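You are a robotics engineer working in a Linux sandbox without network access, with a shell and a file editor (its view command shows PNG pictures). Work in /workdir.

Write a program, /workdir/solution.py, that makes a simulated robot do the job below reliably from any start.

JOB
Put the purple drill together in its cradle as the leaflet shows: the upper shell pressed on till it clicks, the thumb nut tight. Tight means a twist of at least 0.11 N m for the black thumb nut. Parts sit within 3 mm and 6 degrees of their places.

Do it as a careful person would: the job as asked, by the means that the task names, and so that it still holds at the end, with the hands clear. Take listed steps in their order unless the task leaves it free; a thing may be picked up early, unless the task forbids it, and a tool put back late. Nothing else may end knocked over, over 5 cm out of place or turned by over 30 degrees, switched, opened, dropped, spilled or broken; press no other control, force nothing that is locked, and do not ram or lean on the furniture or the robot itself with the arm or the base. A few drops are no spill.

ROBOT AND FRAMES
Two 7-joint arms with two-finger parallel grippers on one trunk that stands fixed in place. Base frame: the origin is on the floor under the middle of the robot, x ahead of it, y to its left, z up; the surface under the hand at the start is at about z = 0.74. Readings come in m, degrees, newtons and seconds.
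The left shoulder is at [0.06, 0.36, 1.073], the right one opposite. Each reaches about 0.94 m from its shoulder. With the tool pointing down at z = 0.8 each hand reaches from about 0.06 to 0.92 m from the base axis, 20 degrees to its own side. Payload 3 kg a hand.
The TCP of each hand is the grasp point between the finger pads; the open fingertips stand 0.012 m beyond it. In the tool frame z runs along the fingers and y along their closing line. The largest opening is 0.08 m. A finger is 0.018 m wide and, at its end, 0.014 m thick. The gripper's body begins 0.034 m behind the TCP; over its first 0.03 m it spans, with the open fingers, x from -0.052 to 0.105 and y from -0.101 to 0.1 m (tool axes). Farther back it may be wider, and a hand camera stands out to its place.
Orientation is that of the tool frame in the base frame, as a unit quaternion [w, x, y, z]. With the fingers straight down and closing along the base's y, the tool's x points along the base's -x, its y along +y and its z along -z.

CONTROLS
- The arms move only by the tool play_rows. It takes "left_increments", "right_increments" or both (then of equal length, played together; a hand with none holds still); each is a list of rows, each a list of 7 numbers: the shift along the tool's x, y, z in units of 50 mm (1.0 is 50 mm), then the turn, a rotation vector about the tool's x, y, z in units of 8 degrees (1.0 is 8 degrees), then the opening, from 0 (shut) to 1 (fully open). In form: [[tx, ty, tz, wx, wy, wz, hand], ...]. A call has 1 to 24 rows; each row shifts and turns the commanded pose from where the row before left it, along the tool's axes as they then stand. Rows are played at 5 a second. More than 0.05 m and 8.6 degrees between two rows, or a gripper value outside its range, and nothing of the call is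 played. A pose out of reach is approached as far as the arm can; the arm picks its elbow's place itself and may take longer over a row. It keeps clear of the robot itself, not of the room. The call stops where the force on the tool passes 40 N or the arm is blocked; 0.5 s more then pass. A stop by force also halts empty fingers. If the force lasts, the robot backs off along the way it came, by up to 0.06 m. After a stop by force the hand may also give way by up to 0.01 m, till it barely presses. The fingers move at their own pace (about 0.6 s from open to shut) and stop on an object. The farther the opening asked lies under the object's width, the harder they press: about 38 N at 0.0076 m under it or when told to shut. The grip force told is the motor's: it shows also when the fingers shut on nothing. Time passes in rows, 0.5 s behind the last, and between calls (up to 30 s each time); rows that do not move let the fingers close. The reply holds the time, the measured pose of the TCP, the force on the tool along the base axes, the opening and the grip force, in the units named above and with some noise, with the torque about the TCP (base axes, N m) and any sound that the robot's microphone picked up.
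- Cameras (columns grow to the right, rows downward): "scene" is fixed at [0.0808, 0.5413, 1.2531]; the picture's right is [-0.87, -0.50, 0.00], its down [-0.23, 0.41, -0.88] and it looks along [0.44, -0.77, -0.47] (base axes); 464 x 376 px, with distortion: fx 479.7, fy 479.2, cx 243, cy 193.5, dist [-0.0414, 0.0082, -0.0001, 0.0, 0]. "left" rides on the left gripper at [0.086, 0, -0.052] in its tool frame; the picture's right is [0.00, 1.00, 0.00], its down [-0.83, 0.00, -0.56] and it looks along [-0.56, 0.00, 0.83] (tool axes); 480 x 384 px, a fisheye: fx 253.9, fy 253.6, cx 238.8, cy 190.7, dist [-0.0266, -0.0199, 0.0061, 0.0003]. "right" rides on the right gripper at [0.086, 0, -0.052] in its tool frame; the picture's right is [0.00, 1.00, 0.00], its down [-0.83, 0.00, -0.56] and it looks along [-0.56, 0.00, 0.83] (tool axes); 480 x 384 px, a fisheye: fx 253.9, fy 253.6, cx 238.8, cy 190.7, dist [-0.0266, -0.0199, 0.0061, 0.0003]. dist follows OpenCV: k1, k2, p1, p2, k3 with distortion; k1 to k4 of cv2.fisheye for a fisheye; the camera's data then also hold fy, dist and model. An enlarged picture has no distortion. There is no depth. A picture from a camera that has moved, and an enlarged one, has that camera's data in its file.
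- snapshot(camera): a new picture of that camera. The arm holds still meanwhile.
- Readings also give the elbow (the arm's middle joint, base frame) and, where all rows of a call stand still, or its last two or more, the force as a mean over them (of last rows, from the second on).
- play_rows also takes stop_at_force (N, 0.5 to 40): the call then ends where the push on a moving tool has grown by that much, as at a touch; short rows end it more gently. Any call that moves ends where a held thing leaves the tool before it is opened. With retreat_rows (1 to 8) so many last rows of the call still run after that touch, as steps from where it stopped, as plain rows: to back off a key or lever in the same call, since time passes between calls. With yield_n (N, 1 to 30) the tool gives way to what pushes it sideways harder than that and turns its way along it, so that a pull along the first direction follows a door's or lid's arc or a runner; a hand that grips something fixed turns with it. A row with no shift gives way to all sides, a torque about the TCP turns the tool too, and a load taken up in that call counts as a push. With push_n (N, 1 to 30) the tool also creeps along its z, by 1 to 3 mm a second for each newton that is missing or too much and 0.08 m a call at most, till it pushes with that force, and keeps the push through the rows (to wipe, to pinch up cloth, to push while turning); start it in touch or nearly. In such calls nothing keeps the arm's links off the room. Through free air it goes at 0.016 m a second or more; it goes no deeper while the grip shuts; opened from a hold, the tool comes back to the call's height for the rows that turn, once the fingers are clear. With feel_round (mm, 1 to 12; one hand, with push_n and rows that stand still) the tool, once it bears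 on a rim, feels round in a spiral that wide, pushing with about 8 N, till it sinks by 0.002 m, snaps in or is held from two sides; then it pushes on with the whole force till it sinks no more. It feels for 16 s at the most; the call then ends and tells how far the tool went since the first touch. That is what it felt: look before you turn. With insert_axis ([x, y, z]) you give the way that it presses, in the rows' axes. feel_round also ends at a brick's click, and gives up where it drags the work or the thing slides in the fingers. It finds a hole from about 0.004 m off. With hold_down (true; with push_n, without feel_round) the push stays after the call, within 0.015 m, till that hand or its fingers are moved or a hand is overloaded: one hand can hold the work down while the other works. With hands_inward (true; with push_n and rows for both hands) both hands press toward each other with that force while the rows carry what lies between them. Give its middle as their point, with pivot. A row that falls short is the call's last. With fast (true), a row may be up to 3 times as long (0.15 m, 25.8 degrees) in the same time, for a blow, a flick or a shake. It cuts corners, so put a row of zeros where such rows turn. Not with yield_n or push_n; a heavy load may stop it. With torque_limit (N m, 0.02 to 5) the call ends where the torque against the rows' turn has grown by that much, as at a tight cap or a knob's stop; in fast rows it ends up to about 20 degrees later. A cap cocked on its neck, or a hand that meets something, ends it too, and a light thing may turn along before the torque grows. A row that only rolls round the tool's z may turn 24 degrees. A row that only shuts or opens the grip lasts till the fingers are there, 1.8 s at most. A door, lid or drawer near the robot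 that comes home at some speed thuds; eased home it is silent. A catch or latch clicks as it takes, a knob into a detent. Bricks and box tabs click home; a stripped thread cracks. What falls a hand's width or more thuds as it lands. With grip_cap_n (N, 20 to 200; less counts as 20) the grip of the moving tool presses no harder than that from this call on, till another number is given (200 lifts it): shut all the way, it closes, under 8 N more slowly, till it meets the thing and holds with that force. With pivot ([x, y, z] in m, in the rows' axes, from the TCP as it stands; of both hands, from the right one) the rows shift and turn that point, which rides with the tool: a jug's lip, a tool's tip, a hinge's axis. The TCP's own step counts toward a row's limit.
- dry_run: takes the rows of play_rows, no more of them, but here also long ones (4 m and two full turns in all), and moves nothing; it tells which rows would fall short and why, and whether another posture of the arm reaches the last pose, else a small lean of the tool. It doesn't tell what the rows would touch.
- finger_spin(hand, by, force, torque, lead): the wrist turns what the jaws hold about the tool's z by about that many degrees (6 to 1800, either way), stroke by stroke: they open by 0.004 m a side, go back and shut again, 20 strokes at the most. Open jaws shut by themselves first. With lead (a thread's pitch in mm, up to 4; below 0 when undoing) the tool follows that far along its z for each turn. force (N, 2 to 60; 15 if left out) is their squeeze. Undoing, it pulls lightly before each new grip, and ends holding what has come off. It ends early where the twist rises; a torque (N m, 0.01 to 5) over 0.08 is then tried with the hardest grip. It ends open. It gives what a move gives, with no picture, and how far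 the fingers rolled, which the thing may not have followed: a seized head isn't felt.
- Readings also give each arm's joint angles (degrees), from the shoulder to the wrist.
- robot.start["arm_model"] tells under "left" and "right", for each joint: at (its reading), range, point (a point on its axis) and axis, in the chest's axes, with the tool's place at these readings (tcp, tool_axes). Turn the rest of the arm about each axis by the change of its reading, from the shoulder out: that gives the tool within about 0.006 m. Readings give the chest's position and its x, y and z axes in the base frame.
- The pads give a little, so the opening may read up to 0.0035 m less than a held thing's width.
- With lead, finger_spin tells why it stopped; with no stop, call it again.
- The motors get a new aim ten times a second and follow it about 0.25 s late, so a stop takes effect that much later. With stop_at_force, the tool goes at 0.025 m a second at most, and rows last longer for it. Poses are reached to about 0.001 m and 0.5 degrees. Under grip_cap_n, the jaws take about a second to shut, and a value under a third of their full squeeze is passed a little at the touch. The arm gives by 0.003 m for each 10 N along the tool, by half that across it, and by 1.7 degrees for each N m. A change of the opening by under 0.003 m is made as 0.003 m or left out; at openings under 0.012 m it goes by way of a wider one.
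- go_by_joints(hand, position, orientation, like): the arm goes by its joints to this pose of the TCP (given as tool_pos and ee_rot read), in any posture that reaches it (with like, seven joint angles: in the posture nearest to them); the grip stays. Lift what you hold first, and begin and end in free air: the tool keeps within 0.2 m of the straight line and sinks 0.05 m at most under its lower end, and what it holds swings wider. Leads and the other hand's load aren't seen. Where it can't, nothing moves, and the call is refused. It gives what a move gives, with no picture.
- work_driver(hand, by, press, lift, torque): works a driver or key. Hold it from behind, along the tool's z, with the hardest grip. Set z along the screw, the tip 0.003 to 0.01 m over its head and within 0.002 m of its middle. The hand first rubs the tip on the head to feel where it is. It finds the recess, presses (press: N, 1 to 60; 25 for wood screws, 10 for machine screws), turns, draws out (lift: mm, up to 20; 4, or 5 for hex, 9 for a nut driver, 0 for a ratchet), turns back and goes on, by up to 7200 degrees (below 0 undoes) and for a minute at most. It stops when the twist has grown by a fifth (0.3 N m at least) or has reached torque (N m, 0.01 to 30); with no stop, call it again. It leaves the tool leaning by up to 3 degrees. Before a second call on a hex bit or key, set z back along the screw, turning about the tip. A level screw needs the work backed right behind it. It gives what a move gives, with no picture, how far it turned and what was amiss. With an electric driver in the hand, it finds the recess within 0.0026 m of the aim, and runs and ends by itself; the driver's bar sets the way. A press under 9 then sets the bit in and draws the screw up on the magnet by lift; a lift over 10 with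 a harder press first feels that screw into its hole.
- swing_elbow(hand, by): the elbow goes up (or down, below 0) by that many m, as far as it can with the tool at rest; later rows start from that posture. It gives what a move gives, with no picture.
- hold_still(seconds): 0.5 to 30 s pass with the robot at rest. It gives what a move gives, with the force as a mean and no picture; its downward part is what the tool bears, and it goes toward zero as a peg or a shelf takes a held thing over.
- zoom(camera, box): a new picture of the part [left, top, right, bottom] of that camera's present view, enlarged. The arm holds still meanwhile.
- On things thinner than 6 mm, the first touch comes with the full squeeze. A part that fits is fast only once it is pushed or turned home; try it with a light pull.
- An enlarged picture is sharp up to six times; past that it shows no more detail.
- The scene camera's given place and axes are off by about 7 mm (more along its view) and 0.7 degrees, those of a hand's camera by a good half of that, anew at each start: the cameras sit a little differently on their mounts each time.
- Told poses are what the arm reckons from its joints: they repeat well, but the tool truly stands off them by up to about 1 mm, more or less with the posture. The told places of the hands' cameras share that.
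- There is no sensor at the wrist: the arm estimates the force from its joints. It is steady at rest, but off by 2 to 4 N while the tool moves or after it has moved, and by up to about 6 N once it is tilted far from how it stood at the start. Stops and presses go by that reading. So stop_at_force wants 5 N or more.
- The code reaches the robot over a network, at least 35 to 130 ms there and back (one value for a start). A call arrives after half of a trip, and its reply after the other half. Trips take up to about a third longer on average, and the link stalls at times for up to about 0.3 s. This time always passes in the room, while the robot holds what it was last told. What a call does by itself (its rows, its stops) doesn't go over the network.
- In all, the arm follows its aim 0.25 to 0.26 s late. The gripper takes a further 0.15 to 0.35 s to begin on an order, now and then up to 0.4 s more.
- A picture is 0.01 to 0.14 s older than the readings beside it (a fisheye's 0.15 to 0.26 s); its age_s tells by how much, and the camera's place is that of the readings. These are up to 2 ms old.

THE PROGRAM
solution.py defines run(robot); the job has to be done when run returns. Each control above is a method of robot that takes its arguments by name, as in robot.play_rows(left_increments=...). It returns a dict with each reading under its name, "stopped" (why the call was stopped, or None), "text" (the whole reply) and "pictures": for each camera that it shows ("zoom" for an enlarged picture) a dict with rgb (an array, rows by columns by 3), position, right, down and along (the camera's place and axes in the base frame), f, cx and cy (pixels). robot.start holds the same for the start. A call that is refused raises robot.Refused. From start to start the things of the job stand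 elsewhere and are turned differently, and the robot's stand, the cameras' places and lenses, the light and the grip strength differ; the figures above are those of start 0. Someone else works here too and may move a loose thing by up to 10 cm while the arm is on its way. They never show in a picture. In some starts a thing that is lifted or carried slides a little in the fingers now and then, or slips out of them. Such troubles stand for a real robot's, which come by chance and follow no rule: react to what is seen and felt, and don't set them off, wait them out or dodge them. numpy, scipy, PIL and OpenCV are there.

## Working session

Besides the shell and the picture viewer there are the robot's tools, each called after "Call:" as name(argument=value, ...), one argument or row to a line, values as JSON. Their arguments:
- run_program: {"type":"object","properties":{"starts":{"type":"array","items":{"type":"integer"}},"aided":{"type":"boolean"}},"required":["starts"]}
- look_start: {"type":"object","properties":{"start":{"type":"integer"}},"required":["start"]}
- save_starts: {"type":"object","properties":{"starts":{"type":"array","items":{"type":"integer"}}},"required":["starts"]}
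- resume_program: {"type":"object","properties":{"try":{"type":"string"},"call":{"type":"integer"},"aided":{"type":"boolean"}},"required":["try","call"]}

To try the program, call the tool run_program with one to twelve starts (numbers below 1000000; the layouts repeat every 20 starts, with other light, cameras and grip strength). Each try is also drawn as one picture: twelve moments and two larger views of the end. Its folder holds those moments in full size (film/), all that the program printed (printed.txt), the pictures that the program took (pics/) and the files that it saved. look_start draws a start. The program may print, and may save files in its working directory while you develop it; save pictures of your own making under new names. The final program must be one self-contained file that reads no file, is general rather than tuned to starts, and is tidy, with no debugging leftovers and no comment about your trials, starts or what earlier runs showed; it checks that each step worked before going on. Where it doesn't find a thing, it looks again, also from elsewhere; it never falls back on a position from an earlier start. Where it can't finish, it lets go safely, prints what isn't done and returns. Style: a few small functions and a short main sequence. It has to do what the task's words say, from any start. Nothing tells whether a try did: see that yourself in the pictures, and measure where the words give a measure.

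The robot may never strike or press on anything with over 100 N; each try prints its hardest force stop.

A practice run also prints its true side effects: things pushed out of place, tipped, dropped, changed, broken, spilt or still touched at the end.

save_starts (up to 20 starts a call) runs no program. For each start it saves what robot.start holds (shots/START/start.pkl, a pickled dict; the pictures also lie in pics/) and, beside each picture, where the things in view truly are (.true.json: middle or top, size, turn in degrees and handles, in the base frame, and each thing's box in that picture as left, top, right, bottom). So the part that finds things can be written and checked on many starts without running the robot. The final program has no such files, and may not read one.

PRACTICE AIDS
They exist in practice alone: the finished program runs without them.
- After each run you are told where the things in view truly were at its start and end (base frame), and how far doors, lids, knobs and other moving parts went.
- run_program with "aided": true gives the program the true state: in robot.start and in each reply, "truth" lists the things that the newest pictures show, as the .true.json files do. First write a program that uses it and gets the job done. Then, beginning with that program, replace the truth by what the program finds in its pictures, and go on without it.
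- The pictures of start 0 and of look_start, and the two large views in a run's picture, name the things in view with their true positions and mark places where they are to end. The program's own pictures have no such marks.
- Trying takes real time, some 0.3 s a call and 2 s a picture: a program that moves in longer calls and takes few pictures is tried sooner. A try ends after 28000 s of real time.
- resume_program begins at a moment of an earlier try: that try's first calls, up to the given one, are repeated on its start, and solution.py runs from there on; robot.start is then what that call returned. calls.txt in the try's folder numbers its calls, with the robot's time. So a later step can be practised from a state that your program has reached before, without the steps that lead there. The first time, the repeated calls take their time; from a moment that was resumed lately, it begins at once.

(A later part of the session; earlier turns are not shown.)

```bash
cd /workdir && cp -r src src_bak9 && cat src/c_vision.py; cat sm
```

```text
# ---------------------------------------------------------------- pictures

# Each colour is a stretch in log(red / green), log(blue / green), counted from the mat's colour.
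COLOURS = {'mat': ((0, 0), (0.02, 0.01), 0.05), 'green': ((-0.15, -0.13), (-0.9, -0.5), 0.08),
           'grey': ((0.19, 0.16), (0.13, 0.1), 0.05), 'black': ((0.2, 0.14), (0.13, 0.07), 0.05),
           'red': ((0.62, 0.1), (1.35, -0.1), 0.14), 'blue': ((-0.02, 0.42), (-0.5, 0.6), 0.11),
           'yellow': ((0.18, -0.17), (0.35, -1.5), 0.11), 'orange': ((0.36, -0.15), (0.75, -0.8), 0.11),
           'purple': ((0.28, 0.33), (0.45, 0.6), 0.06), 'wood': ((0.33, -0.14), (0.6, -0.27), 0.08),
           'steel': ((0.17, 0.16), (0.19, -0.01), 0.06)}
CELL = 2
ON_TABLE = (4, 4, 0.2, 0.1, 0.1, 5)
ANY_HEIGHT = (4, 4, 4, 1, 1, 5)
IN_HAND = (3, 0.5, 3, 1, 6, 1)


def camera_pose(picture):
    axes = np.array([picture[key] for key in ('right', 'down', 'along')]).T
    return frame(*1000 * np.array(picture['position']), *Rotation.from_matrix(axes).as_rotvec(degrees=True))


def sample(image, pixels):
    pixels = pixels.astype(np.float32)
    return cv2.remap(image, pixels[..., 0], pixels[..., 1], cv2.INTER_LINEAR, borderMode=cv2.BORDER_REPLICATE)


class View:
    """An enlarged picture of a hand camera."""

    def __init__(self, arm, picture):
        self.arm, self.told = arm, raised(camera_pose(picture), -arm.height_error)
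        self.f, self.middle = picture['f'], np.array([picture['cx'], picture['cy']])
        self.image = cv2.GaussianBlur(picture['rgb'].astype(np.float32), (0, 0), 0.7)
        self.size = np.array(self.image.shape[1::-1])
        self.tool = self.told @ inv(arm.mount)
        level = np.log(self.image[::6, ::6] + 8).reshape(-1, 3)
        self.mat = np.median(level, axis=0) if arm.mat is None else arm.mat
        alike = np.ptp(level - self.mat, axis=1) < 0.08
        if alike.mean() > 0.1:
            self.mat = arm.mat = np.median(level[alike], axis=0)
        self.fingers = arm.blinds(self.tool)

    @property
    def pose(self):
        return self.told @ self.arm.camera_error

    def pixels(self, points):
        seen = moved(inv(self.pose), points)
        return seen[..., :2] / np.maximum(seen[..., 2:], 1) * self.f + self.middle

    def inside(self, pixels, margin=4):
        return ((pixels > margin) & (pixels < self.size - margin)).all(-1)


def find_edges(image, pixels, normals, width):
    """How far along its normal each pixel lies from the likeliest edge, and how clear that edge is."""
    steps = np.arange(-np.ceil(3 * width) - 2, np.ceil(3 * width) + 2.1, 0.5)
    across = pixels[:, None] + steps[:, None] * normals[:, None]
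    profile = sum(sample(image, across + k * normals[:, None, ::-1] * [1, -1]) for k in (-1.5, 0, 1.5)) / 3
    slope = norm(profile[:, 3:] - profile[:, :-3], axis=2)
    before, peak, after, steps = slope[:, :-2], slope[:, 1:-1], slope[:, 2:], steps[1:-4] + 0.75
    faint = 300 * np.clip(profile[:, 2:-3].mean(2) / 120, 0.2, 1)
    merit = ((peak >= after) & (peak > before)) * peak ** 2 / (peak ** 2 + faint) * np.exp(-0.5 * (steps / width) ** 2)
    best = np.arange(len(pixels)), merit.argmax(1)
    bend = np.minimum(before[best] - 2 * peak[best] + after[best], -1e-6)
    return steps[best[1]] + np.clip(0.25 * (before[best] - after[best]) / bend, -0.5, 0.5), merit[best]


def edges_in(view, shape, pose, others):
    """The shape's edge points that this view shows, and their directions."""
    eye = view.pose[:3, 3]
    points, tangents = shape.edges_from(moved(inv(pose), eye))
    placed = moved(pose, points)
    shown = view.inside(view.pixels(placed)) & ~hidden(placed, eye, [*others, *view.fingers])
    return points[shown], tangents[shown]


def edge_equations(view, points, tangents, pose, width):
    """What the edges in a view say about a small move of the shape, and of the camera."""
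    pixels = view.pixels(moved(pose, points))
    normals = (view.pixels(moved(pose, points + 0.1 * tangents)) - pixels)[:, ::-1] * [1, -1]
    normals /= norm(normals, axis=1, keepdims=True) + 1e-12
    to_camera = inv(view.pose) @ pose
    seen = moved(to_camera, points)
    scale = view.f / seen[:, 2:]
    offsets, merit = find_edges(view.image, pixels, normals, max(1.0, width * np.median(scale)))
    pull = scale * np.c_[normals, -(normals * seen[:, :2]).sum(1) / seen[:, 2]]
    own = pull @ to_camera[:3, :3]
    rows = np.c_[own, np.radians(np.cross(points, own)), -pull, -np.radians(np.cross(seen, pull))]
    return rows, offsets, merit


def fit(shape, pose, views, slack, others=(), width=2.0, calibrate=False, axes=None):
    """The pose at which the shape's edges lie on those in the views, and how well they do (0 to 1).

    slack says how far the given pose may be off along and about the axes (the base's, if none are given),
    width how far to look for an edge. With calibrate, the camera's place on the hand is corrected too.
    """
    turn = (pose if axes is None else inv(axes) @ pose)[:3, :3]
    camera_slack = (4, 4, 4, 0.5, 0.5, 0.5) if calibrate else (1e-6,) * 6
    prior = block_diag(turn, turn, np.eye(6)) / np.r_[slack, camera_slack][:, None]
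    total = np.zeros(12)
    for widths in np.geomspace(width, 0.4, 6), (0.3, 0.25, 0.25):
        edges = [(view, *edges_in(view, shape, pose, others)) for view in views]
        edges = [shown for shown in edges if len(shown[1]) > 15]
        if not edges:
            return pose, 0.0
        for width in widths:
            rows, offsets, merit = map(np.concatenate, zip(*(edge_equations(*e, pose, width) for e in edges)))
            trust = np.sqrt(merit) / 3
            step = np.linalg.lstsq(np.r_[rows * trust[:, None], prior],
                                   np.r_[offsets * trust, -prior @ total], rcond=None)[0]
            total += step
            pose = pose @ frame(*step[:6])
            if calibrate:
                views[0].arm.camera_error = views[0].arm.camera_error @ frame(*step[6:])
    return pose, merit.sum() / (len(merit) + 5)


def likeliest(shape, poses, view, others, step, count=6):
    """The first of the poses, and those at which the shape's edges meet most edges in the view."""
    points, tangents = edges_in(view, shape, poses[0], others)
    if len(points) < 15:
        return poses[:1]
    points, tangents = (values[::len(points) // 200 + 1] for values in (points, tangents))
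    scale = step * view.f / norm(moved(inv(view.pose) @ poses[0], points), axis=1).mean()
    smooth = cv2.GaussianBlur(view.image, (0, 0), 0.25 * scale)
    pixels, ahead = (view.pixels(np.array([moved(pose, points + k * tangents) for pose in poses])) for k in (0, 0.1))
    normals = (ahead - pixels)[..., ::-1] * [1, -1]
    normals *= 0.4 * scale / (norm(normals, axis=2, keepdims=True) + 1e-12)
    contrast = norm(sample(smooth, pixels + normals) - sample(smooth, pixels - normals), axis=2)
    scores, found = (contrast / (contrast + 30)).mean(1), [0]
    for _ in range(count):
        scores[np.abs(pixels - pixels[found[-1]]).max((1, 2)) < 1.5 * scale] = 0
        found.append(scores.argmax())
    return [poses[k] for k in found]


def best_fit(shape, poses, view, slack, others=(), step=1, axes=None):
    """The best fit from any of the poses, which lie about step apart; the first of them is the expected one."""
    fits = [fit(shape, start, [view], slack, others, 0.8 * step, axes=axes)
            for start in likeliest(shape, poses, view, others, step)]
    return max(fits, key=lambda found: found[1] + 0.02 * (found is fits[0]))


def colour_maps(image, mat):
    """For each colour, how well each pixel matches it (0 to 1)."""
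    level = np.log(image + 8) - mat
    tint, light = level[..., ::2] - level[..., 1:2], level.mean(-1)
    maps = {}
    for name, (a, b, spread) in COLOURS.items():
        a, way = np.float32(a), np.float32(np.subtract(b, a))
        off = tint - a - np.clip((tint - a) @ way / (way @ way), 0, 1)[..., None] * way
        maps[name] = np.exp(-0.5 * (off ** 2).sum(-1) / (spread * np.clip(0.5 - light, 1, 2)) ** 2)
    maps['mat'] *= np.clip(3 * light + 3.7, 0, 1)
    maps['grey'] *= np.clip(1.5 * light + 1, 0.2, 1)
    maps['black'] *= np.clip(0.7 - 2 * light, 0.1, 1)
    maps['grey'] = np.maximum(maps['grey'], (image.min(-1) > 215) & (image.max(-1) > 245))
    maps['steel'] = np.maximum(maps['steel'], maps['grey'])
    maps['green'] = np.max([maps['green'], 0.5 * maps['grey'], 0.5 * maps['black']], axis=0)
    return maps


class Chart:
    """The colours of a view, laid out on a level grid a little over the table."""

    def __init__(self, view, table):
        self.view, self.eye, self.height = view, view.pose[:3, 3], table + 12
        rays = np.c_[(box(0, view.size[0], 0, view.size[1], 0, 0)[:, :2] - view.middle) / view.f, np.ones(8)]
        rays = rays @ view.pose[:3, :3].T
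        rim = self.eye[:2] + rays[:, :2] / np.maximum(-rays[:, 2:], 0.3) * (self.eye[2] - self.height)
        self.origin = rim.min(0)
        self.size = tuple(np.int32(np.ptp(rim, axis=0) / CELL)[::-1])
        pixels = view.pixels(self.places(np.dstack(np.indices(self.size)[::-1])))
        self.seen = view.inside(pixels, 1) & ~self.cover(view.fingers)
        self.colours = colour_maps(sample(view.image, pixels), view.mat)

    def places(self, cells):
        return np.insert(self.origin + CELL * cells, 2, self.height, axis=-1)

    def cells(self, points):
        stretch = (self.eye[2] - self.height) / np.maximum(self.eye[2] - points[..., 2:], 5)
        return (self.eye[:2] + (points - self.eye)[..., :2] * stretch - self.origin) / CELL

    def cover(self, solids):
        """Where these solids stand in the view."""
        canvas = np.zeros(self.size, np.uint8)
        for solid in solids:
            cv2.fillConvexPoly(canvas, cv2.convexHull(np.int32(self.cells(solid.corners).round())), 1)
        return canvas > 0

    def stencil(self, shape, pose):
        """Where each colour of the shape would show, and the mat around it; also the corner cell of that."""
        solids = sorted(shape.at(pose), key=lambda solid: -norm(solid.centre - self.eye))
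        cells = self.cells(moved(pose, shape.corners))
        corner = np.int32(cells.min(0)) - 4
        canvas = np.zeros(np.int32(cells.max(0) - corner + 6)[::-1], np.uint8)
        for solid in solids:
            cv2.fillConvexPoly(canvas, cv2.convexHull(np.int32((self.cells(solid.corners) - corner).round())),
                               1 + shape.colours.index(solid.colour))
        masks = {colour: canvas == k for k, colour in enumerate(shape.colours, 1) if (canvas == k).any()}
        masks['mat'] = (cv2.dilate(canvas, np.ones((5, 5))) > 0) & (canvas == 0)
        return masks, corner

    def evidence(self, shape, others):
        """The colour maps for this shape, less what the other things account for, and undecided where they hide it."""
        open_view, unexplained = self.seen & ~self.cover(others), np.float32(self.seen)
        for solid in sorted(others, key=lambda solid: solid.centre[2]):
            covered = self.seen & self.cover([solid])
            unexplained[covered] = np.maximum(0, 1 - 2 * self.colours[solid.colour][covered])
        maps = {colour: np.maximum(unexplained * self.colours[colour], 0.25 * ~open_view) for colour in shape.colours}
        maps['mat'] = np.where(open_view, self.colours['mat'], 0.6)
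        return {colour: np.float32(image) for colour, image in maps.items()}

    def match(self, shape, pose, maps, reach):
        """How well the colours fit, for each shift of the pose by up to reach cells."""
        masks, corner = self.stencil(shape, pose)
        size = np.add(masks['mat'].shape[::-1], 2 * reach)
        total = weights = 0
        for colour, mask in masks.items():
            patch = cv2.warpAffine(maps[colour], np.c_[np.eye(2), reach - corner], tuple(size),
                                   flags=cv2.INTER_NEAREST, borderValue=0.6 if colour == 'mat' else 0.25)
            weight = np.sqrt(mask.sum())
            total += weight * np.log(0.1 + cv2.matchTemplate(patch, np.float32(mask / mask.sum()), cv2.TM_CCORR))
            weights += weight
        return np.exp(total / weights) - 0.1

    def candidates(self, shape, rest, maps):
        """The likeliest poses of the shape, going by its colours, when it lies as rest does."""
        if any((maps[colour] > 0.4).sum() < 3 for colour in shape.colours if colour not in ('grey', 'yellow')):
            return
        middle, reach = self.origin + CELL * np.array(self.size[::-1]) / 2, max(self.size) // 2
        rough = np.max([self.match(shape, frame(*middle, rz=yaw) @ rest, maps, reach)
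                        for yaw in range(0, 360, 20)], axis=0)
        for _ in range(3):
            _, best, _, cell = cv2.minMaxLoc(rough)
            if best < 0.38:
                return
            cv2.circle(rough, cell, int(0.5 * shape.length / CELL), 0, -1)
            spot, found = middle + CELL * (np.array(cell) - reach), []
            for yaw in range(0, 360, 8):
                _, merit, _, shift = cv2.minMaxLoc(self.match(shape, frame(*spot, rz=yaw) @ rest, maps, 9))
                found.append((merit, frame(*spot + CELL * (np.array(shift) - 9), rz=yaw) @ rest))
            merits = np.array([merit for merit, _ in found])
            peaks = (merits == maximum_filter(merits, 5, mode='wrap')) & (merits > max(0.45, 0.85 * merits.max()))
            yield from (found[k][1] for k in np.argsort(-merits * peaks)[:4] if peaks[k])


def search(shape, rests, charts, others, guesses=(), slack=ON_TABLE, least=0.2):
    """The matches for the shape in these charts, the best first: each a merit (0 to 1) and a pose."""
    matches = []
    for chart in charts:
        maps = chart.evidence(shape, others)
        for pose in [*guesses, *(pose for rest in rests for pose in chart.candidates(shape, rest, maps))]:
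            pose, edges = fit(shape, pose, [chart.view], slack, others, width=2.5)
            matches.append((edges * chart.match(shape, pose, maps, 1).max(), pose))
    return sorted((match for match in matches if match[0] > least), key=lambda match: -match[0])


def at_any_height(rests):
    """These ways of lying on the table, and the same on the open and on the shut drill."""
    return [raised(rest, rise) for rest in rests for rise in (0, 37, 62)]


def level_starts(shape, rests, charts, others):
    """Likely poses of the shape, if it lies level at some height."""
    for rest in rests:
        for _, pose in search(shape, at_any_height([rest]), charts[:1], others, slack=ANY_HEIGHT)[:4]:
            ray = charts[0].eye - pose[:3, 3]
            along = [frame(*ray / ray[2] * rise) @ pose for rise in sorted(range(-24, 25), key=abs)]
            yield from likeliest(shape, along, charts[1].view, others, 2, count=2)


def edge_maps(view, place):
    """For each of eight directions, how near each pixel is to a clear edge that runs that way."""
    scale = view.f / norm(place - view.pose[:3, 3])
    smooth = cv2.GaussianBlur(view.image, (0, 0), 0.3 * scale)
    slope = np.stack([cv2.Scharr(smooth, -1, *order) for order in ((1, 0), (0, 1))], -1) * np.float32(scale / 32)
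    faint, near, maps = 100 * np.clip(smooth.mean(2) / 120, 0.2, 1), np.ones((int(3 * scale) | 1,) * 2), []
    for angle in np.arange(8) * np.pi / 8:
        along, across = (((slope @ np.float32([np.cos(a), np.sin(a)])) ** 2).sum(2) for a in (angle, angle + np.pi / 2))
        clear = np.maximum(0, across - 3 * along) / (across + faint)
        maps.append(cv2.GaussianBlur(cv2.dilate(clear, near), (0, 0), scale))
    return np.array(maps)


def edge_votes(shape, pose, view, maps, shifts):
    """How well the shape's edges meet those in the view, for each of these shifts of the pose."""
    eye = moved(inv(pose), view.pose[:3, 3])
    points, tangents = (values[::len(values) // 50 + 1] for values in shape.edges_from(eye))
    pixels, ahead = (view.pixels(moved(pose, points + k * tangents)) for k in (0, 0.1))
    direction = np.int32(np.arctan2(*(ahead - pixels).T[::-1]) * 8 / np.pi + 8.5) % 8
    offsets = np.int32(view.pixels(pose[:3, 3] + shifts) - view.pixels(pose[:3, 3]))
    strides = [1, view.size[0]]
    first = direction * view.size.prod() + np.int32(pixels) @ strides
    return maps.take(first[:, None] + offsets @ strides, mode='clip').sum(0) / (len(points) + 1)


def leaning_starts(shape, rests, charts, others):
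    """Likely poses of the shape, if it is turned just anyhow at the place where its colours show."""
    colours = [chart.evidence(shape, others) for chart in charts]
    poses = [pose for rest in at_any_height(rests) for pose in charts[0].candidates(shape, rest, colours[0])]
    if not poses:
        return []
    place = max(poses, key=lambda pose: sum(chart.match(shape, pose, maps, 3).max()
                                            for chart, maps in zip(charts, colours)))[:3, 3]
    views = [(chart.view, edge_maps(chart.view, place)) for chart in charts]
    shifts, found = np.array(list(product(range(-21, 22, 3), repeat=3))), []
    for turn in Rotation.random(1500, 0).as_rotvec(degrees=True):
        votes = sum(edge_votes(shape, frame(*place, *turn), *view, shifts) for view in views)
        found.append((votes.max(), frame(*place + shifts[votes.argmax()], *turn)))
    return [pose for _, pose in sorted(found, key=lambda match: -match[0])[:20]]


def recognise(shape, rests, charts, others, guesses=()):
    """The poses that fit a shape which may lie anyhow, the best first. Only the first chart is from straight above."""
    views, found = [chart.view for chart in charts], []
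    for start in *guesses, *level_starts(shape, rests, charts, others), *leaning_starts(shape, rests, charts, others):
        pose, merit = fit(shape, start, views, (4, 4, 4, 10, 10, 10), others, width=2.5)
        if merit > 0.38 and all(view.inside(view.pixels(pose[:3, 3])) for view in views):
            edges = sum(len(edges_in(view, shape, pose, others)[0]) for view in views)
            found.append((np.sqrt(edges) * (merit - 0.33), pose))
    return [pose for _, pose in sorted(found, key=lambda match: -match[0])]


def seen_shift(shape, a, b, view, others):
    """How far the shape's edges move across the view between two poses."""
    points, tangents = edges_in(view, shape, a, others)
    if not len(points):
        return 0
    across = np.cross(tangents @ a[:3, :3].T, moved(a, points) - view.pose[:3, 3])
    return np.percentile(np.abs(((moved(b, points) - moved(a, points)) * across).sum(1)) / norm(across, axis=1), 90)


def clutter(charts, known, table, behind):
    """Points on what stands on the mat besides the known solids. Paper beyond x = behind is a leaning leaflet."""
    grid = np.dstack([*np.mgrid[200:1100:5, -800:700:5], np.full((180, 300), table + 12)]).astype(float)
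    seen, busy, paper = np.zeros((3, 180, 300))
    for chart in charts:
        bare = np.maximum(chart.colours['mat'], chart.colours['green'] > 0.55) > 0.1
        bare |= cv2.dilate(np.uint8(chart.cover(known)), np.ones((11, 11))) > 0
        layers = np.float32(np.dstack([chart.seen, ~bare, chart.colours['grey']]) * chart.seen[..., None])
        layers = sample(np.pad(layers, ((1, 1), (1, 1), (0, 0))), chart.cells(grid) + 1)
        seen, busy, paper = seen + layers[..., 0], busy + layers[..., 1], paper + layers[..., 2]
    busy = cv2.morphologyEx(np.uint8((seen > 0.9) & (busy > 0.8 * seen)), cv2.MORPH_OPEN, np.ones((3, 3))) > 0
    paper = (busy & (cv2.blur(busy * paper / (seen + 1e-9), (21, 9)) > 0.27) & (grid[..., 0] > behind))
    depth = 5 * np.cumsum(np.cumsum(paper, axis=0) > 0, axis=0)
    busy |= (depth > 0) & (depth < 200)
    grid[..., 2] = table + np.where(depth > 0, np.minimum(1.95 * depth, 270), 72)
    walls = grid[busy & (cv2.erode(np.uint8(busy), np.ones((3, 3))) == 0)]
    points = np.vstack([grid[::2, ::2][busy[::2, ::2]], *(walls - [0, 0, drop] for drop in range(0, 270, 20))])
    return points[points[:, 2] > table]
#!/usr/bin/env python
import sys,glob,re
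for d in sorted(glob.glob(f'/workdir/runs/{sys.argv[1]}*'),key=lambda d:int(d.split('start')[1])):
    try: L=open(d+'/log.txt').read().split('\n')
    except OSError: print(d,'no log'); continue
    out=[]; n=0
    for l in L:
        s=l.strip(); m=re.match(r'#(\d+)',s)
        if m: n=m.group(1)
        if s.startswith('!!'):
            t=f'#{n} '+re.sub(r'!! Mishap |stopped in row \d+ \(\w+ hand\): |; the commanded.*','',s)[:90]
            if not out or out[-1]!=t: out.append(t)
        elif s.startswith(('LOST','FLIP','Traceback','END','NOTE','not here')) or 'Error' in s: out.append(s[:120])
        elif s.startswith('FOUND'): out.append(re.sub(r'\[.*?\] ','',s,count=1)[:110])
        elif ' SLID ' in s: out.append(s.split(' [0.')[0].split(' op ')[0] if False else re.sub(r' \[[0-9., ]*\] op.*','',s))
        elif 'NOTSIT' in s: out.append(s[:110])
        elif s.startswith('plan') and (int(s.split()[3].replace('inf','999'))>60 or ' drag ' in s or ' push ' in s): out.append(f'#{n} '+s.split('goal')[0])
        elif re.search(r"stop_at_force': (7|9|11)} STOP: the force",s): out.append(f'#{n} touch')
    print('==',d.split('/')[-1],' | '.join(out))
```

```bash
cd /workdir && ./mk
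```

```text
(no output)
```

Call:
run_program(
  starts=[172,192,178,179,160,161,162,163,166,167,170,175],
)

```text
start 172: the program ran to its end; ended at 1426 s after 846 calls; force stops 0; side effects: none; picture: runs/037_start172/film.png
truly, at the start (base frame, m): drill motor middle [0.745, -0.158, 0.758], turned 87.0 degrees; drill gearbox middle [0.889, -0.326, 0.762], turned 7.0 degrees; trigger switch middle [0.697, -0.321, 0.752], turned -38.0 degrees; speed control board middle [0.587, -0.175, 0.751], turned -161.0 degrees; contact block middle [0.509, -0.236, 0.751], turned 153.0 degrees; work light middle [0.865, -0.134, 0.75], turned -144.0 degrees; direction slider middle [0.565, -0.086, 0.769], turned -64.0 degrees; bit holder middle [0.857, -0.419, 0.746], turned -180.0 degrees; upper drill shell middle [0.733, 0.167, 0.755], turned -82.0 degrees; black thumb nut middle [0.64, -0.015, 0.749], turned -159.0 degrees; slider stand middle [0.565, -0.086, 0.752], turned -64.0 degrees; battery cell middle [0.688, 0.393, 0.766], turned 90.0 degrees; lower drill shell middle [0.771, -0.003, 0.79], turned -90.0 degrees; battery cell middle [0.742, 0.393, 0.766], turned 90.0 degrees; battery cell middle [0.688, 0.447, 0.766], turned 90.0 degrees; cell stand middle [0.715, 0.42, 0.748], turned -90.0 degrees
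truly, at the end (base frame, m): drill motor middle [0.841, 0.02, 0.779], turned -90.0 degrees; drill gearbox middle [0.84, -0.081, 0.779], turned -90.0 degrees; trigger switch middle [0.785, -0.013, 0.779], turned -90.0 degrees; speed control board middle [0.738, 0.015, 0.779], turned 90.0 degrees; contact block middle [0.682, 0.009, 0.779], turned -91.0 degrees; work light middle [0.693, -0.039, 0.779], turned -91.0 degrees; direction slider middle [0.811, -0.004, 0.779], turned -91.0 degrees; bit holder middle [0.693, 0.02, 0.806], turned -90.0 degrees; upper drill shell middle [0.771, -0.003, 0.794], turned -90.0 degrees; black thumb nut middle [0.693, 0.043, 0.822], turned -73.0 degrees; battery cell middle [0.688, 0.447, 0.766], turned 90.0 degrees; battery cell middle [0.688, 0.393, 0.766], turned 90.0 degrees
Mishap: the upper shell did not click
Mishap: the upper shell did not click
The drill is together.

start 192: the program ran to its end; ended at 1219 s after 734 calls; force stops 0; side effects: none; picture: runs/037_start192/film.png
truly, at the start (base frame, m): drill motor middle [0.745, -0.158, 0.758], turned 87.0 degrees; drill gearbox middle [0.889, -0.326, 0.762], turned 7.0 degrees; trigger switch middle [0.697, -0.321, 0.752], turned -38.0 degrees; speed control board middle [0.587, -0.175, 0.751], turned -161.0 degrees; contact block middle [0.509, -0.236, 0.751], turned 153.0 degrees; work light middle [0.865, -0.134, 0.75], turned -144.0 degrees; direction slider middle [0.565, -0.086, 0.769], turned -64.0 degrees; bit holder middle [0.857, -0.419, 0.746], turned -180.0 degrees; upper drill shell middle [0.733, 0.167, 0.755], turned -82.0 degrees; black thumb nut middle [0.64, -0.015, 0.749], turned -159.0 degrees; slider stand middle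 [0.565, -0.086, 0.752], turned -64.0 degrees
truly, at the end (base frame, m): drill motor middle [0.84, 0.021, 0.779], turned -90.0 degrees; drill gearbox middle [0.839, -0.08, 0.779], turned -91.0 degrees; trigger switch middle [0.785, -0.011, 0.779], turned -90.0 degrees; speed control board middle [0.738, 0.015, 0.779], turned 90.0 degrees; contact block middle [0.681, 0.01, 0.779], turned -91.0 degrees; work light middle [0.691, -0.038, 0.779], turned -91.0 degrees; direction slider middle [0.81, -0.003, 0.779], turned -90.0 degrees; bit holder middle [0.691, 0.02, 0.806], turned -90.0 degrees; upper drill shell middle [0.77, -0.003, 0.794], turned -90.0 degrees; black thumb nut middle [0.692, 0.044, 0.822], turned -89.0 degrees; battery cell middle [0.688, 0.447, 0.766], turned 90.0 degrees; battery cell middle [0.688, 0.393, 0.766], turned 90.0 degrees
The drill is together.

start 178: the program ran to its end; ended at 1334 s after 773 calls; force stops 0; side effects: none; picture: runs/037_start178/film.png
truly, at the start (base frame, m): drill motor middle [0.505, 0.034, 0.758], turned -46.0 degrees; drill gearbox middle [0.765, -0.36, 0.762], turned 45.0 degrees; trigger switch middle [0.716, -0.174, 0.752], turned -173.0 degrees; speed control board middle [0.822, 0.065, 0.751], turned 80.0 degrees; contact block middle [0.58, -0.254, 0.751], turned 168.0 degrees; work light middle [0.806, 0.017, 0.75], turned 105.0 degrees; direction slider middle [0.583, -0.078, 0.769], turned -86.0 degrees; bit holder middle [0.623, -0.409, 0.746], turned 67.0 degrees; upper drill shell middle [0.657, 0.261, 0.755], turned 142.0 degrees; black thumb nut middle [0.467, -0.114, 0.749], turned 156.0 degrees; lower drill shell middle [0.67, 0.047, 0.79], turned -90.0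 degrees; slider stand middle [0.583, -0.078, 0.752], turned -86.0 degrees; battery cell middle [0.588, 0.443, 0.766], turned 90.0 degrees; battery cell middle [0.642, 0.443, 0.766], turned 90.0 degrees; cell stand middle [0.615, 0.47, 0.748], turned -90.0 degrees; battery cell middle [0.588, 0.497, 0.766], turned 90.0 degrees
truly, at the end (base frame, m): drill motor middle [0.741, 0.072, 0.779], turned -90.0 degrees; drill gearbox middle [0.741, -0.03, 0.779], turned -90.0 degrees; trigger switch middle [0.686, 0.038, 0.779], turned -90.0 degrees; speed control board middle [0.638, 0.065, 0.779], turned 90.0 degrees; contact block middle [0.583, 0.058, 0.779], turned -90.0 degrees; work light middle [0.593, 0.011, 0.779], turned -90.0 degrees; direction slider middle [0.71, 0.047, 0.779], turned 90.0 degrees; bit holder middle [0.593, 0.069, 0.806], turned -90.0 degrees; upper drill shell middle [0.671, 0.047, 0.794], turned -90.0 degrees; black thumb nut middle [0.593, 0.093, 0.822], turned 65.0 degrees; battery cell middle [0.588, 0.443, 0.766], turned 90.0 degrees; battery cell middle [0.588, 0.497, 0.766], turned 90.0 degrees; cell stand middle [0.615, 0.47, 0.748], turned -90.0 degrees; battery cell middle [0.642, 0.443, 0.766], turned 90.0 degrees; battery cell middle [0.642, 0.497, 0.766], turned 90.0 degrees; battery case middle [0.65, 0.638, 0.761], turned -90.0 degrees
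The drill is together.

start 179: the program ran to its end; ended at 1133 s after 730 calls; force stops 0; side effects: none; picture: runs/037_start179/film.png
truly, at the start (base frame, m): drill motor middle [0.429, -0.273, 0.758], turned 106.0 degrees; drill gearbox middle [0.866, -0.051, 0.762], turned 86.0 degrees; trigger switch middle [0.681, -0.266, 0.752], turned 133.0 degrees; speed control board middle [0.743, -0.343, 0.751], turned -129.0 degrees; contact block middle [0.473, -0.142, 0.751], turned -179.0 degrees; work light middle [0.577, 0.014, 0.75], turned -116.0 degrees; direction slider middle [0.509, -0.058, 0.769], turned -112.0 degrees; bit holder middle [0.833, -0.226, 0.746], turned 128.0 degrees; upper drill shell middle [0.635, 0.215, 0.755], turned 142.0 degrees; black thumb nut middle [0.667, -0.132, 0.749], turned 179.0 degrees; slider stand middle [0.509, -0.058, 0.752], turned -112.0 degrees; lower drill shell middle [0.721, -0.003, 0.79], turned -90.0 degrees; battery cell middle [0.638, 0.393, 0.766], turned 90.0 degrees; battery cell middle [0.692, 0.393, 0.766], turned 90.0 degrees; battery cell middle [0.638, 0.447, 0.766], turned 90.0 degrees; cell stand middle [0.665, 0.42, 0.748], turned -90.0 degrees
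truly, at the end (base frame, m): drill motor middle [0.791, 0.022, 0.779], turned -90.0 degrees; drill gearbox middle [0.791, -0.079, 0.779], turned -90.0 degrees; trigger switch middle [0.736, -0.011, 0.779], turned -90.0 degrees; speed control board middle [0.689, 0.016, 0.779], turned 90.0 degrees; contact block middle [0.633, 0.01, 0.779], turned -90.0 degrees; work light middle [0.643, -0.038, 0.779], turned -90.0 degrees; direction slider middle [0.76, -0.003, 0.779], turned -90.0 degrees; bit holder middle [0.643, 0.021, 0.806], turned -90.0 degrees; upper drill shell middle [0.721, -0.002, 0.794], turned -90.0 degrees; black thumb nut middle [0.643, 0.044, 0.822], turned 105.0 degrees; battery cell middle [0.638, 0.447, 0.766], turned 90.0 degrees; battery cell middle [0.638, 0.393, 0.766], turned 90.0 degrees; cell stand middle [0.665, 0.42, 0.748], turned -90.0 degrees; battery cell middle [0.692, 0.447, 0.766], turned 90.0 degrees; battery cell middle [0.692, 0.393, 0.766], turned 90.0 degrees
The drill is together.

start 160: the program ran to its end; ended at 1114 s after 718 calls; force stops 0; side effects: none; picture: runs/037_start160/film.png
truly, at the start (base frame, m): drill motor middle [0.779, -0.099, 0.758], turned -78.0 degrees; drill gearbox middle [0.661, -0.386, 0.762], turned -62.0 degrees; trigger switch middle [0.763, -0.22, 0.752], turned 87.0 degrees; speed control board middle [0.425, -0.602, 0.751], turned 86.0 degrees; contact block middle [0.445, -0.104, 0.751], turned 74.0 degrees; work light middle [0.526, -0.388, 0.75], turned -23.0 degrees; direction slider middle [0.455, -0.269, 0.769], turned -62.0 degrees; bit holder middle [0.714, -0.571, 0.746], turned -68.0 degrees; upper drill shell middle [0.579, 0.066, 0.755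], turned 44.0 degrees; black thumb nut middle [0.473, -0.439, 0.749], turned 154.0 degrees; slider stand middle [0.455, -0.269, 0.752], turned -62.0 degrees; lower drill shell middle [0.621, -0.153, 0.79], turned -90.0 degrees; battery cell middle [0.538, 0.243, 0.766], turned 90.0 degrees; battery cell middle [0.592, 0.243, 0.766], turned 90.0 degrees; battery cell middle [0.538, 0.297, 0.766], turned 90.0 degrees; cell stand middle [0.565, 0.27, 0.748], turned -90.0 degrees
truly, at the end (base frame, m): drill motor middle [0.69, -0.13, 0.779], turned -90.0 degrees; drill gearbox middle [0.691, -0.231, 0.779], turned -90.0 degrees; trigger switch middle [0.635, -0.163, 0.779], turned -90.0 degrees; speed control board middle [0.588, -0.136, 0.779], turned 90.0 degrees; contact block middle [0.532, -0.142, 0.779], turned -89.0 degrees; work light middle [0.542, -0.19, 0.779], turned -90.0 degrees; direction slider middle [0.66, -0.154, 0.779], turned -90.0 degrees; bit holder middle [0.542, -0.131, 0.806], turned -90.0 degrees; upper drill shell middle [0.621, -0.154, 0.794], turned -90.0 degrees; black thumb nut middle [0.542, -0.108, 0.822], turned 68.0 degrees; battery cell middle [0.538, 0.583, 0.766], turned 90.0 degrees; battery cell middle [0.538, 0.297, 0.766], turned 90.0 degrees; slider stand middle [0.455, -0.269, 0.752], turned -62.0 degrees; battery case middle [0.6, 0.438, 0.761], turned -90.0 degrees; battery cell middle [0.538, 0.637, 0.766], turned 90.0 degrees; battery cell middle [0.592, 0.583, 0.766], turned 90.0 degrees
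The drill is together.

start 161: the program ran to its end; ended at 1159 s after 729 calls; force stops 0; side effects: none; picture: runs/037_start161/film.png
truly, at the start (base frame, m): drill motor middle [0.449, -0.162, 0.758], turned 41.0 degrees; drill gearbox middle [0.732, -0.201, 0.762], turned -99.0 degrees; trigger switch middle [0.642, -0.271, 0.752], turned 113.0 degrees; speed control board middle [0.647, -0.34, 0.751], turned -12.0 degrees; contact block middle [0.878, -0.2, 0.751], turned -73.0 degrees; work light middle [0.713, -0.088, 0.75], turned 98.0 degrees; direction slider middle [0.583, -0.123, 0.769], turned -100.0 degrees; bit holder middle [0.518, -0.016, 0.746], turned -115.0 degrees; upper drill shell middle [0.683, 0.217, 0.755], turned 89.0 degrees; black thumb nut middle [0.551, -0.374, 0.749], turned 149.0 degrees; lower drill shell middle [0.67, 0.047, 0.79], turned -90.0 degrees; purple drill leaflet middle [0.923, 0.087, 0.873], turned -90.0 degrees; slider stand middle [0.583, -0.123, 0.752], turned -100.0 degrees; battery cell middle [0.642, 0.443, 0.766], turned 90.0 degrees; battery cell middle [0.588, 0.443, 0.766], turned 90.0 degrees; battery cover middle [0.755, 0.47, 0.776], turned -90.0 degrees
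truly, at the end (base frame, m): drill motor middle [0.74, 0.072, 0.779], turned -89.0 degrees; drill gearbox middle [0.74, -0.03, 0.779], turned -90.0 degrees; trigger switch middle [0.685, 0.038, 0.779], turned -90.0 degrees; speed control board middle [0.638, 0.066, 0.779], turned -90.0 degrees; contact block middle [0.581, 0.059, 0.779], turned -90.0 degrees; work light middle [0.592, 0.011, 0.779], turned -90.0 degrees; direction slider middle [0.71, 0.047, 0.779], turned -90.0 degrees; bit holder middle [0.592, 0.07, 0.806], turned -90.0 degrees; upper drill shell middle [0.67, 0.048, 0.794], turned -90.0 degrees; black thumb nut middle [0.592, 0.093, 0.822], turned 52.0 degrees; battery cell middle [0.588, 0.443, 0.766], turned 90.0 degrees; battery cell middle [0.588, 0.497, 0.766], turned 90.0 degrees; cell stand middle [0.615, 0.47, 0.748], turned -90.0 degrees; battery cell middle [0.642, 0.443, 0.766], turned 90.0 degrees; battery cell middle [0.642, 0.497, 0.766], turned 90.0 degrees; battery case middle [0.65, 0.638, 0.761], turned -90.0 degrees
Mishap: the right arm was stopped: stopped in row 15 (right hand): the held thing left the tool; the commanded pose is now the measured one
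The drill is together.

start 162: the program ran to its end; ended at 1102 s after 690 calls; force stops 0; side effects: none; picture: runs/037_start162/film.png
truly, at the start (base frame, m): drill motor middle [0.656, -0.267, 0.758], turned 100.0 degrees; drill gearbox middle [0.738, -0.334, 0.762], turned 84.0 degrees; trigger switch middle [0.625, -0.176, 0.752], turned 104.0 degrees; speed control board middle [0.617, -0.411, 0.751], turned 101.0 degrees; contact block middle [0.423, 0.019, 0.751], turned -128.0 degrees; work light middle [0.462, -0.339, 0.75], turned 164.0 degrees; direction slider middle [0.501, -0.124, 0.769], turned -95.0 degrees; bit holder middle [0.538, -0.22, 0.746], turned -9.0 degrees; upper drill shell middle [0.472, 0.231, 0.755], turned 117.0 degrees; black thumb nut middle [0.494, -0.29, 0.749], turned -60.0 degrees; slider stand middle [0.501, -0.124, 0.752], turned -95.0 degrees; lower drill shell middle [0.621, -0.003, 0.79], turned -90.0 degrees; purple drill leaflet middle [0.909, 0.039, 0.873], turned -91.0 degrees; battery cell middle [0.592, 0.393, 0.766], turned 90.0 degrees; battery cover middle [0.705, 0.42, 0.776], turned -90.0 degrees; battery cell middle [0.538, 0.393, 0.766], turned 90.0 degrees
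truly, at the end (base frame, m): drill motor middle [0.691, 0.021, 0.779], turned -90.0 degrees; drill gearbox middle [0.691, -0.08, 0.779], turned -90.0 degrees; trigger switch middle [0.636, -0.012, 0.779], turned -90.0 degrees; speed control board middle [0.589, 0.015, 0.779], turned -90.0 degrees; contact block middle [0.533, 0.009, 0.779], turned -90.0 degrees; work light middle [0.543, -0.039, 0.779], turned -90.0 degrees; direction slider middle [0.66, -0.004, 0.779], turned 90.0 degrees; bit holder middle [0.542, 0.019, 0.806], turned -90.0 degrees; upper drill shell middle [0.621, -0.003, 0.794], turned -90.0 degrees; black thumb nut middle [0.543, 0.043, 0.822], turned -153.0 degrees; battery cell middle [0.538, 0.447, 0.766], turned 90.0 degrees; battery cell middle [0.538, 0.393, 0.766], turned 90.0 degrees; battery cell middle [0.592, 0.447, 0.766], turned 90.0 degrees; cell stand middle [0.565, 0.42, 0.748], turned -90.0 degrees; battery cell middle [0.592, 0.393, 0.766], turned 90.0 degrees; battery case middle [0.6, 0.587, 0.761], turned -90.0 degrees
Mishap: the speed board is not where it was
The drill is together.

start 163: the program ran to its end; ended at 1626 s after 934 calls; force stops 0; side effects: none; picture: runs/037_start163/film.png
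truly, at the start (base frame, m): drill motor middle [0.559, 0.036, 0.758], turned 0.0 degrees; drill gearbox middle [0.893, -0.355, 0.762], turned -142.0 degrees; trigger switch middle [0.693, -0.386, 0.752], turned -165.0 degrees; speed control board middle [0.479, -0.321, 0.751], turned -113.0 degrees; contact block middle [0.596, -0.175, 0.751], turned 159.0 degrees; work light middle [0.575, -0.233, 0.75], turned -115.0 degrees; direction slider middle [0.544, -0.052, 0.769], turned -82.0 degrees; bit holder middle [0.777, -0.313, 0.746], turned 122.0 degrees; upper drill shell middle [0.686, 0.203, 0.755], turned 28.0 degrees; black thumb nut middle [0.675, -0.284, 0.749], turned -54.0 degrees; slider stand middle [0.544, -0.052, 0.752], turned -82.0 degrees; lower drill shell middle [0.771, -0.003, 0.79], turned -90.0 degrees; battery cell middle [0.688, 0.393, 0.766], turned 90.0 degrees; battery cell middle [0.742, 0.393, 0.766], turned 90.0 degrees
truly, at the end (base frame, m): drill motor middle [0.841, 0.022, 0.779], turned -90.0 degrees; drill gearbox middle [0.84, -0.08, 0.779], turned -91.0 degrees; trigger switch middle [0.785, -0.011, 0.779], turned -90.0 degrees; speed control board middle [0.738, 0.017, 0.779], turned 90.0 degrees; contact block middle [0.682, 0.011, 0.779], turned -90.0 degrees; work light middle [0.693, -0.037, 0.779], turned -90.0 degrees; direction slider middle [0.81, -0.003, 0.779], turned -90.0 degrees; bit holder middle [0.692, 0.021, 0.806], turned -91.0 degrees; upper drill shell middle [0.771, -0.002, 0.794], turned -90.0 degrees; black thumb nut middle [0.692, 0.044, 0.822], turned -151.0 degrees; battery cell middle [0.688, 0.447, 0.766], turned 90.0 degrees; battery cell middle [0.688, 0.393, 0.766], turned 90.0 degrees
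Mishap: the right arm was stopped: stopped in row 3 (right hand): the held thing left the tool; the commanded pose is now the measured one
Mishap: the right arm was stopped: stopped in row 2 (right hand): the held thing left the tool; the commanded pose is now the measured one
Mishap: the motor has slid too far in the fingers
Mishap: the right arm was stopped: stopped in row 14 (right hand): the held thing left the tool; the commanded pose is now the measured one
The drill is together.

start 166: the program ran to its end; ended at 1001 s after 607 calls; force stops 0; side effects: none; picture: runs/037_start166/film.png
truly, at the start (base frame, m): drill motor middle [0.796, -0.183, 0.758], turned -1.0 degrees; drill gearbox middle [0.758, -0.346, 0.762], turned -9.0 degrees; trigger switch middle [0.697, -0.465, 0.752], turned -12.0 degrees; speed control board middle [0.528, -0.013, 0.751], turned 48.0 degrees; contact block middle [0.51, -0.277, 0.751], turned -16.0 degrees; work light middle [0.729, -0.251, 0.75], turned -122.0 degrees; direction slider middle [0.48, -0.121, 0.769], turned -61.0 degrees; bit holder middle [0.631, -0.247, 0.746], turned 110.0 degrees; upper drill shell middle [0.719, 0.157, 0.755], turned -133.0 degrees; black thumb nut middle [0.597, -0.405, 0.749], turned 139.0 degrees; lower drill shell middle [0.671, -0.053, 0.79], turned -90.0 degrees; slider stand middle [0.48, -0.121, 0.752], turned -61.0 degrees; battery cell middle [0.588, 0.343, 0.766], turned 90.0 degrees; battery cell middle [0.642, 0.343, 0.766], turned 90.0 degrees; cell stand middle [0.615, 0.37, 0.748], turned -90.0 degrees; battery cell middle [0.588, 0.397, 0.766], turned 90.0 degrees
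truly, at the end (base frame, m): drill motor middle [0.741, -0.03, 0.779], turned -90.0 degrees; drill gearbox middle [0.74, -0.132, 0.779], turned -91.0 degrees; trigger switch middle [0.686, -0.062, 0.779], turned -91.0 degrees; speed control board middle [0.638, -0.035, 0.779], turned -90.0 degrees; contact block middle [0.582, -0.041, 0.779], turned -90.0 degrees; work light middle [0.592, -0.088, 0.779], turned -90.0 degrees; direction slider middle [0.71, -0.055, 0.779], turned 90.0 degrees; bit holder middle [0.593, -0.03, 0.806], turned -90.0 degrees; upper drill shell middle [0.671, -0.053, 0.794], turned -91.0 degrees; black thumb nut middle [0.593, -0.006, 0.822], turned -6.0 degrees; battery cell middle [0.588, 0.397, 0.766], turned 90.0 degrees; battery cell middle [0.588, 0.343, 0.766], turned 90.0 degrees; battery cell middle [0.642, 0.397, 0.766], turned 90.0 degrees; cell stand middle [0.615, 0.37, 0.748], turned -90.0 degrees; battery cell middle [0.642, 0.343, 0.766], turned 90.0 degrees; battery case middle [0.65, 0.537, 0.761], turned -90.0 degrees
The drill is together.

start 167: the program ran to its end; ended at 2690 s after 1490 calls; force stops 0; side effects: none; picture: runs/037_start167/film.png
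truly, at the start (base frame, m): drill motor middle [0.656, -0.071, 0.758], turned 132.0 degrees; drill gearbox middle [0.739, -0.27, 0.762], turned -90.0 degrees; trigger switch middle [0.661, -0.209, 0.752], turned -4.0 degrees; speed control board middle [0.658, 0.22, 0.751], turned -105.0 degrees; contact block middle [0.631, -0.344, 0.751], turned -44.0 degrees; work light middle [0.761, -0.107, 0.75], turned 69.0 degrees; direction slider middle [0.522, -0.02, 0.769], turned -89.0 degrees; bit holder middle [0.364, -0.055, 0.746], turned -65.0 degrees; upper drill shell middle [0.479, 0.319, 0.755], turned -173.0 degrees; black thumb nut middle [0.453, -0.156, 0.749], turned 25.0 degrees; lower drill shell middle [0.62, 0.097, 0.79], turned -90.0 degrees; slider stand middle [0.522, -0.02, 0.752], turned -89.0 degrees; purple drill leaflet middle [0.895, 0.063, 0.873], turned -90.0 degrees
truly, at the end (base frame, m): drill motor middle [0.689, 0.122, 0.779], turned -90.0 degrees; drill gearbox middle [0.69, 0.02, 0.779], turned -90.0 degrees; trigger switch middle [0.634, 0.089, 0.779], turned -90.0 degrees; speed control board middle [0.587, 0.115, 0.779], turned 89.0 degrees; contact block middle [0.531, 0.109, 0.779], turned -90.0 degrees; work light middle [0.541, 0.061, 0.779], turned -90.0 degrees; direction slider middle [0.659, 0.096, 0.779], turned 90.0 degrees; bit holder middle [0.364, -0.055, 0.746], turned -65.0 degrees; upper drill shell middle [0.475, 0.318, 0.755], turned -172.0 degrees; black thumb nut middle [0.453, -0.156, 0.749], turned 25.0 degrees; battery cell middle [0.538, 0.493, 0.766], turned 90.0 degrees; battery cell middle [0.538, 0.547, 0.766], turned 90.0 degrees; battery cell middle [0.592, 0.493, 0.766], turned 90.0 degrees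; cell stand middle [0.565, 0.52, 0.748], turned -90.0 degrees; battery cell middle [0.592, 0.547, 0.766], turned 90.0 degrees; battery cover middle [0.705, 0.52, 0.776], turned -90.0 degrees
Mishap: the left arm was stopped: stopped in row 3 (left hand): the held thing left the tool; the commanded pose is now the measured one
Mishap: the upper shell was not found
Mishap: the upper shell was not found
Mishap: the upper shell was not found
Mishap: the upper shell was not found
Mishap: the upper shell was not found
Mishap: the upper shell was not found
Mishap: the upper shell was not found
Not done: put on the upper shell, press it shut, put on the bit holder, put on the thumb nut, tighten it

start 170: the program ran to its end; ended at 1037 s after 685 calls; force stops 0; side effects: none; picture: runs/037_start170/film.png
truly, at the start (base frame, m): drill motor middle [0.776, -0.099, 0.758], turned -85.0 degrees; drill gearbox middle [0.74, -0.435, 0.762], turned -145.0 degrees; trigger switch middle [0.468, -0.432, 0.752], turned 121.0 degrees; speed control board middle [0.7, 0.048, 0.751], turned -177.0 degrees; contact block middle [0.768, -0.181, 0.751], turned -40.0 degrees; work light middle [0.688, -0.27, 0.75], turned 29.0 degrees; direction slider middle [0.482, -0.164, 0.769], turned -79.0 degrees; bit holder middle [0.622, -0.23, 0.746], turned -67.0 degrees; upper drill shell middle [0.509, 0.111, 0.755], turned -156.0 degrees; black thumb nut middle [0.76, -0.242, 0.749], turned 15.0 degrees; battery cell middle [0.538, 0.293, 0.766], turned 90.0 degrees; battery cell middle [0.592, 0.293, 0.766], turned 90.0 degrees; cell stand middle [0.565, 0.32, 0.748], turned -90.0 degrees; battery cell middle [0.538, 0.347, 0.766], turned 90.0 degrees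; battery cell middle [0.592, 0.347, 0.766], turned 90.0 degrees; slider stand middle [0.482, -0.164, 0.752], turned -79.0 degrees
truly, at the end (base frame, m): drill motor middle [0.689, -0.079, 0.779], turned -90.0 degrees; drill gearbox middle [0.69, -0.181, 0.779], turned -90.0 degrees; trigger switch middle [0.634, -0.112, 0.779], turned -90.0 degrees; speed control board middle [0.588, -0.085, 0.779], turned 90.0 degrees; contact block middle [0.531, -0.091, 0.779], turned -90.0 degrees; work light middle [0.541, -0.139, 0.779], turned -90.0 degrees; direction slider middle [0.66, -0.104, 0.779], turned -90.0 degrees; bit holder middle [0.541, -0.08, 0.806], turned -90.0 degrees; upper drill shell middle [0.62, -0.103, 0.794], turned -90.0 degrees; black thumb nut middle [0.541, -0.057, 0.822], turned 107.0 degrees; battery cell middle [0.538, 0.347, 0.766], turned 90.0 degrees; battery cell middle [0.538, 0.293, 0.766], turned 90.0 degrees; battery cell middle [0.592, 0.347, 0.766], turned 90.0 degrees; battery case middle [0.6, 0.488, 0.761], turned -90.0 degrees; battery cell middle [0.538, 0.633, 0.766], turned 90.0 degrees; cell stand middle [0.565, 0.32, 0.748], turned -90.0 degrees
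The drill is together.

start 175: the program ran to its end; ended at 1267 s after 811 calls; force stops 0; side effects: none; picture: runs/037_start175/film.png
truly, at the start (base frame, m): drill motor middle [0.669, -0.319, 0.758], turned 142.0 degrees; drill gearbox middle [0.773, -0.146, 0.762], turned -60.0 degrees; trigger switch middle [0.841, -0.288, 0.752], turned 130.0 degrees; speed control board middle [0.512, 0.071, 0.751], turned 42.0 degrees; contact block middle [0.796, -0.035, 0.751], turned 120.0 degrees; work light middle [0.571, -0.222, 0.75], turned 40.0 degrees; direction slider middle [0.642, -0.105, 0.769], turned -84.0 degrees; bit holder middle [0.543, -0.088, 0.746], turned -123.0 degrees; upper drill shell middle [0.669, 0.343, 0.755], turned -80.0 degrees; black thumb nut middle [0.531, -0.315, 0.749], turned -29.0 degrees; lower drill shell middle [0.671, 0.097, 0.79], turned -90.0 degrees; slider stand middle [0.642, -0.105, 0.752], turned -84.0 degrees; battery cell middle [0.588, 0.493, 0.766], turned 90.0 degrees
truly, at the end (base frame, m): drill motor middle [0.741, 0.122, 0.779], turned -90.0 degrees; drill gearbox middle [0.741, 0.02, 0.779], turned -90.0 degrees; trigger switch middle [0.686, 0.088, 0.779], turned -90.0 degrees; speed control board middle [0.638, 0.115, 0.779], turned 90.0 degrees; contact block middle [0.582, 0.109, 0.779], turned -90.0 degrees; work light middle [0.593, 0.062, 0.779], turned -90.0 degrees; direction slider middle [0.71, 0.096, 0.779], turned 90.0 degrees; bit holder middle [0.593, 0.121, 0.806], turned -90.0 degrees; upper drill shell middle [0.671, 0.097, 0.794], turned -90.0 degrees; black thumb nut middle [0.592, 0.144, 0.822], turned -115.0 degrees; battery cell middle [0.588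, 0.493, 0.766], turned 90.0 degrees; battery cell middle [0.588, 0.547, 0.766], turned 90.0 degrees; battery cell middle [0.642, 0.493, 0.766], turned 90.0 degrees; cell stand middle [0.615, 0.52, 0.748], turned -90.0 degrees; battery cell middle [0.642, 0.547, 0.766], turned 90.0 degrees
Mishap: the fingers did not close on the speed board
The drill is together.
```

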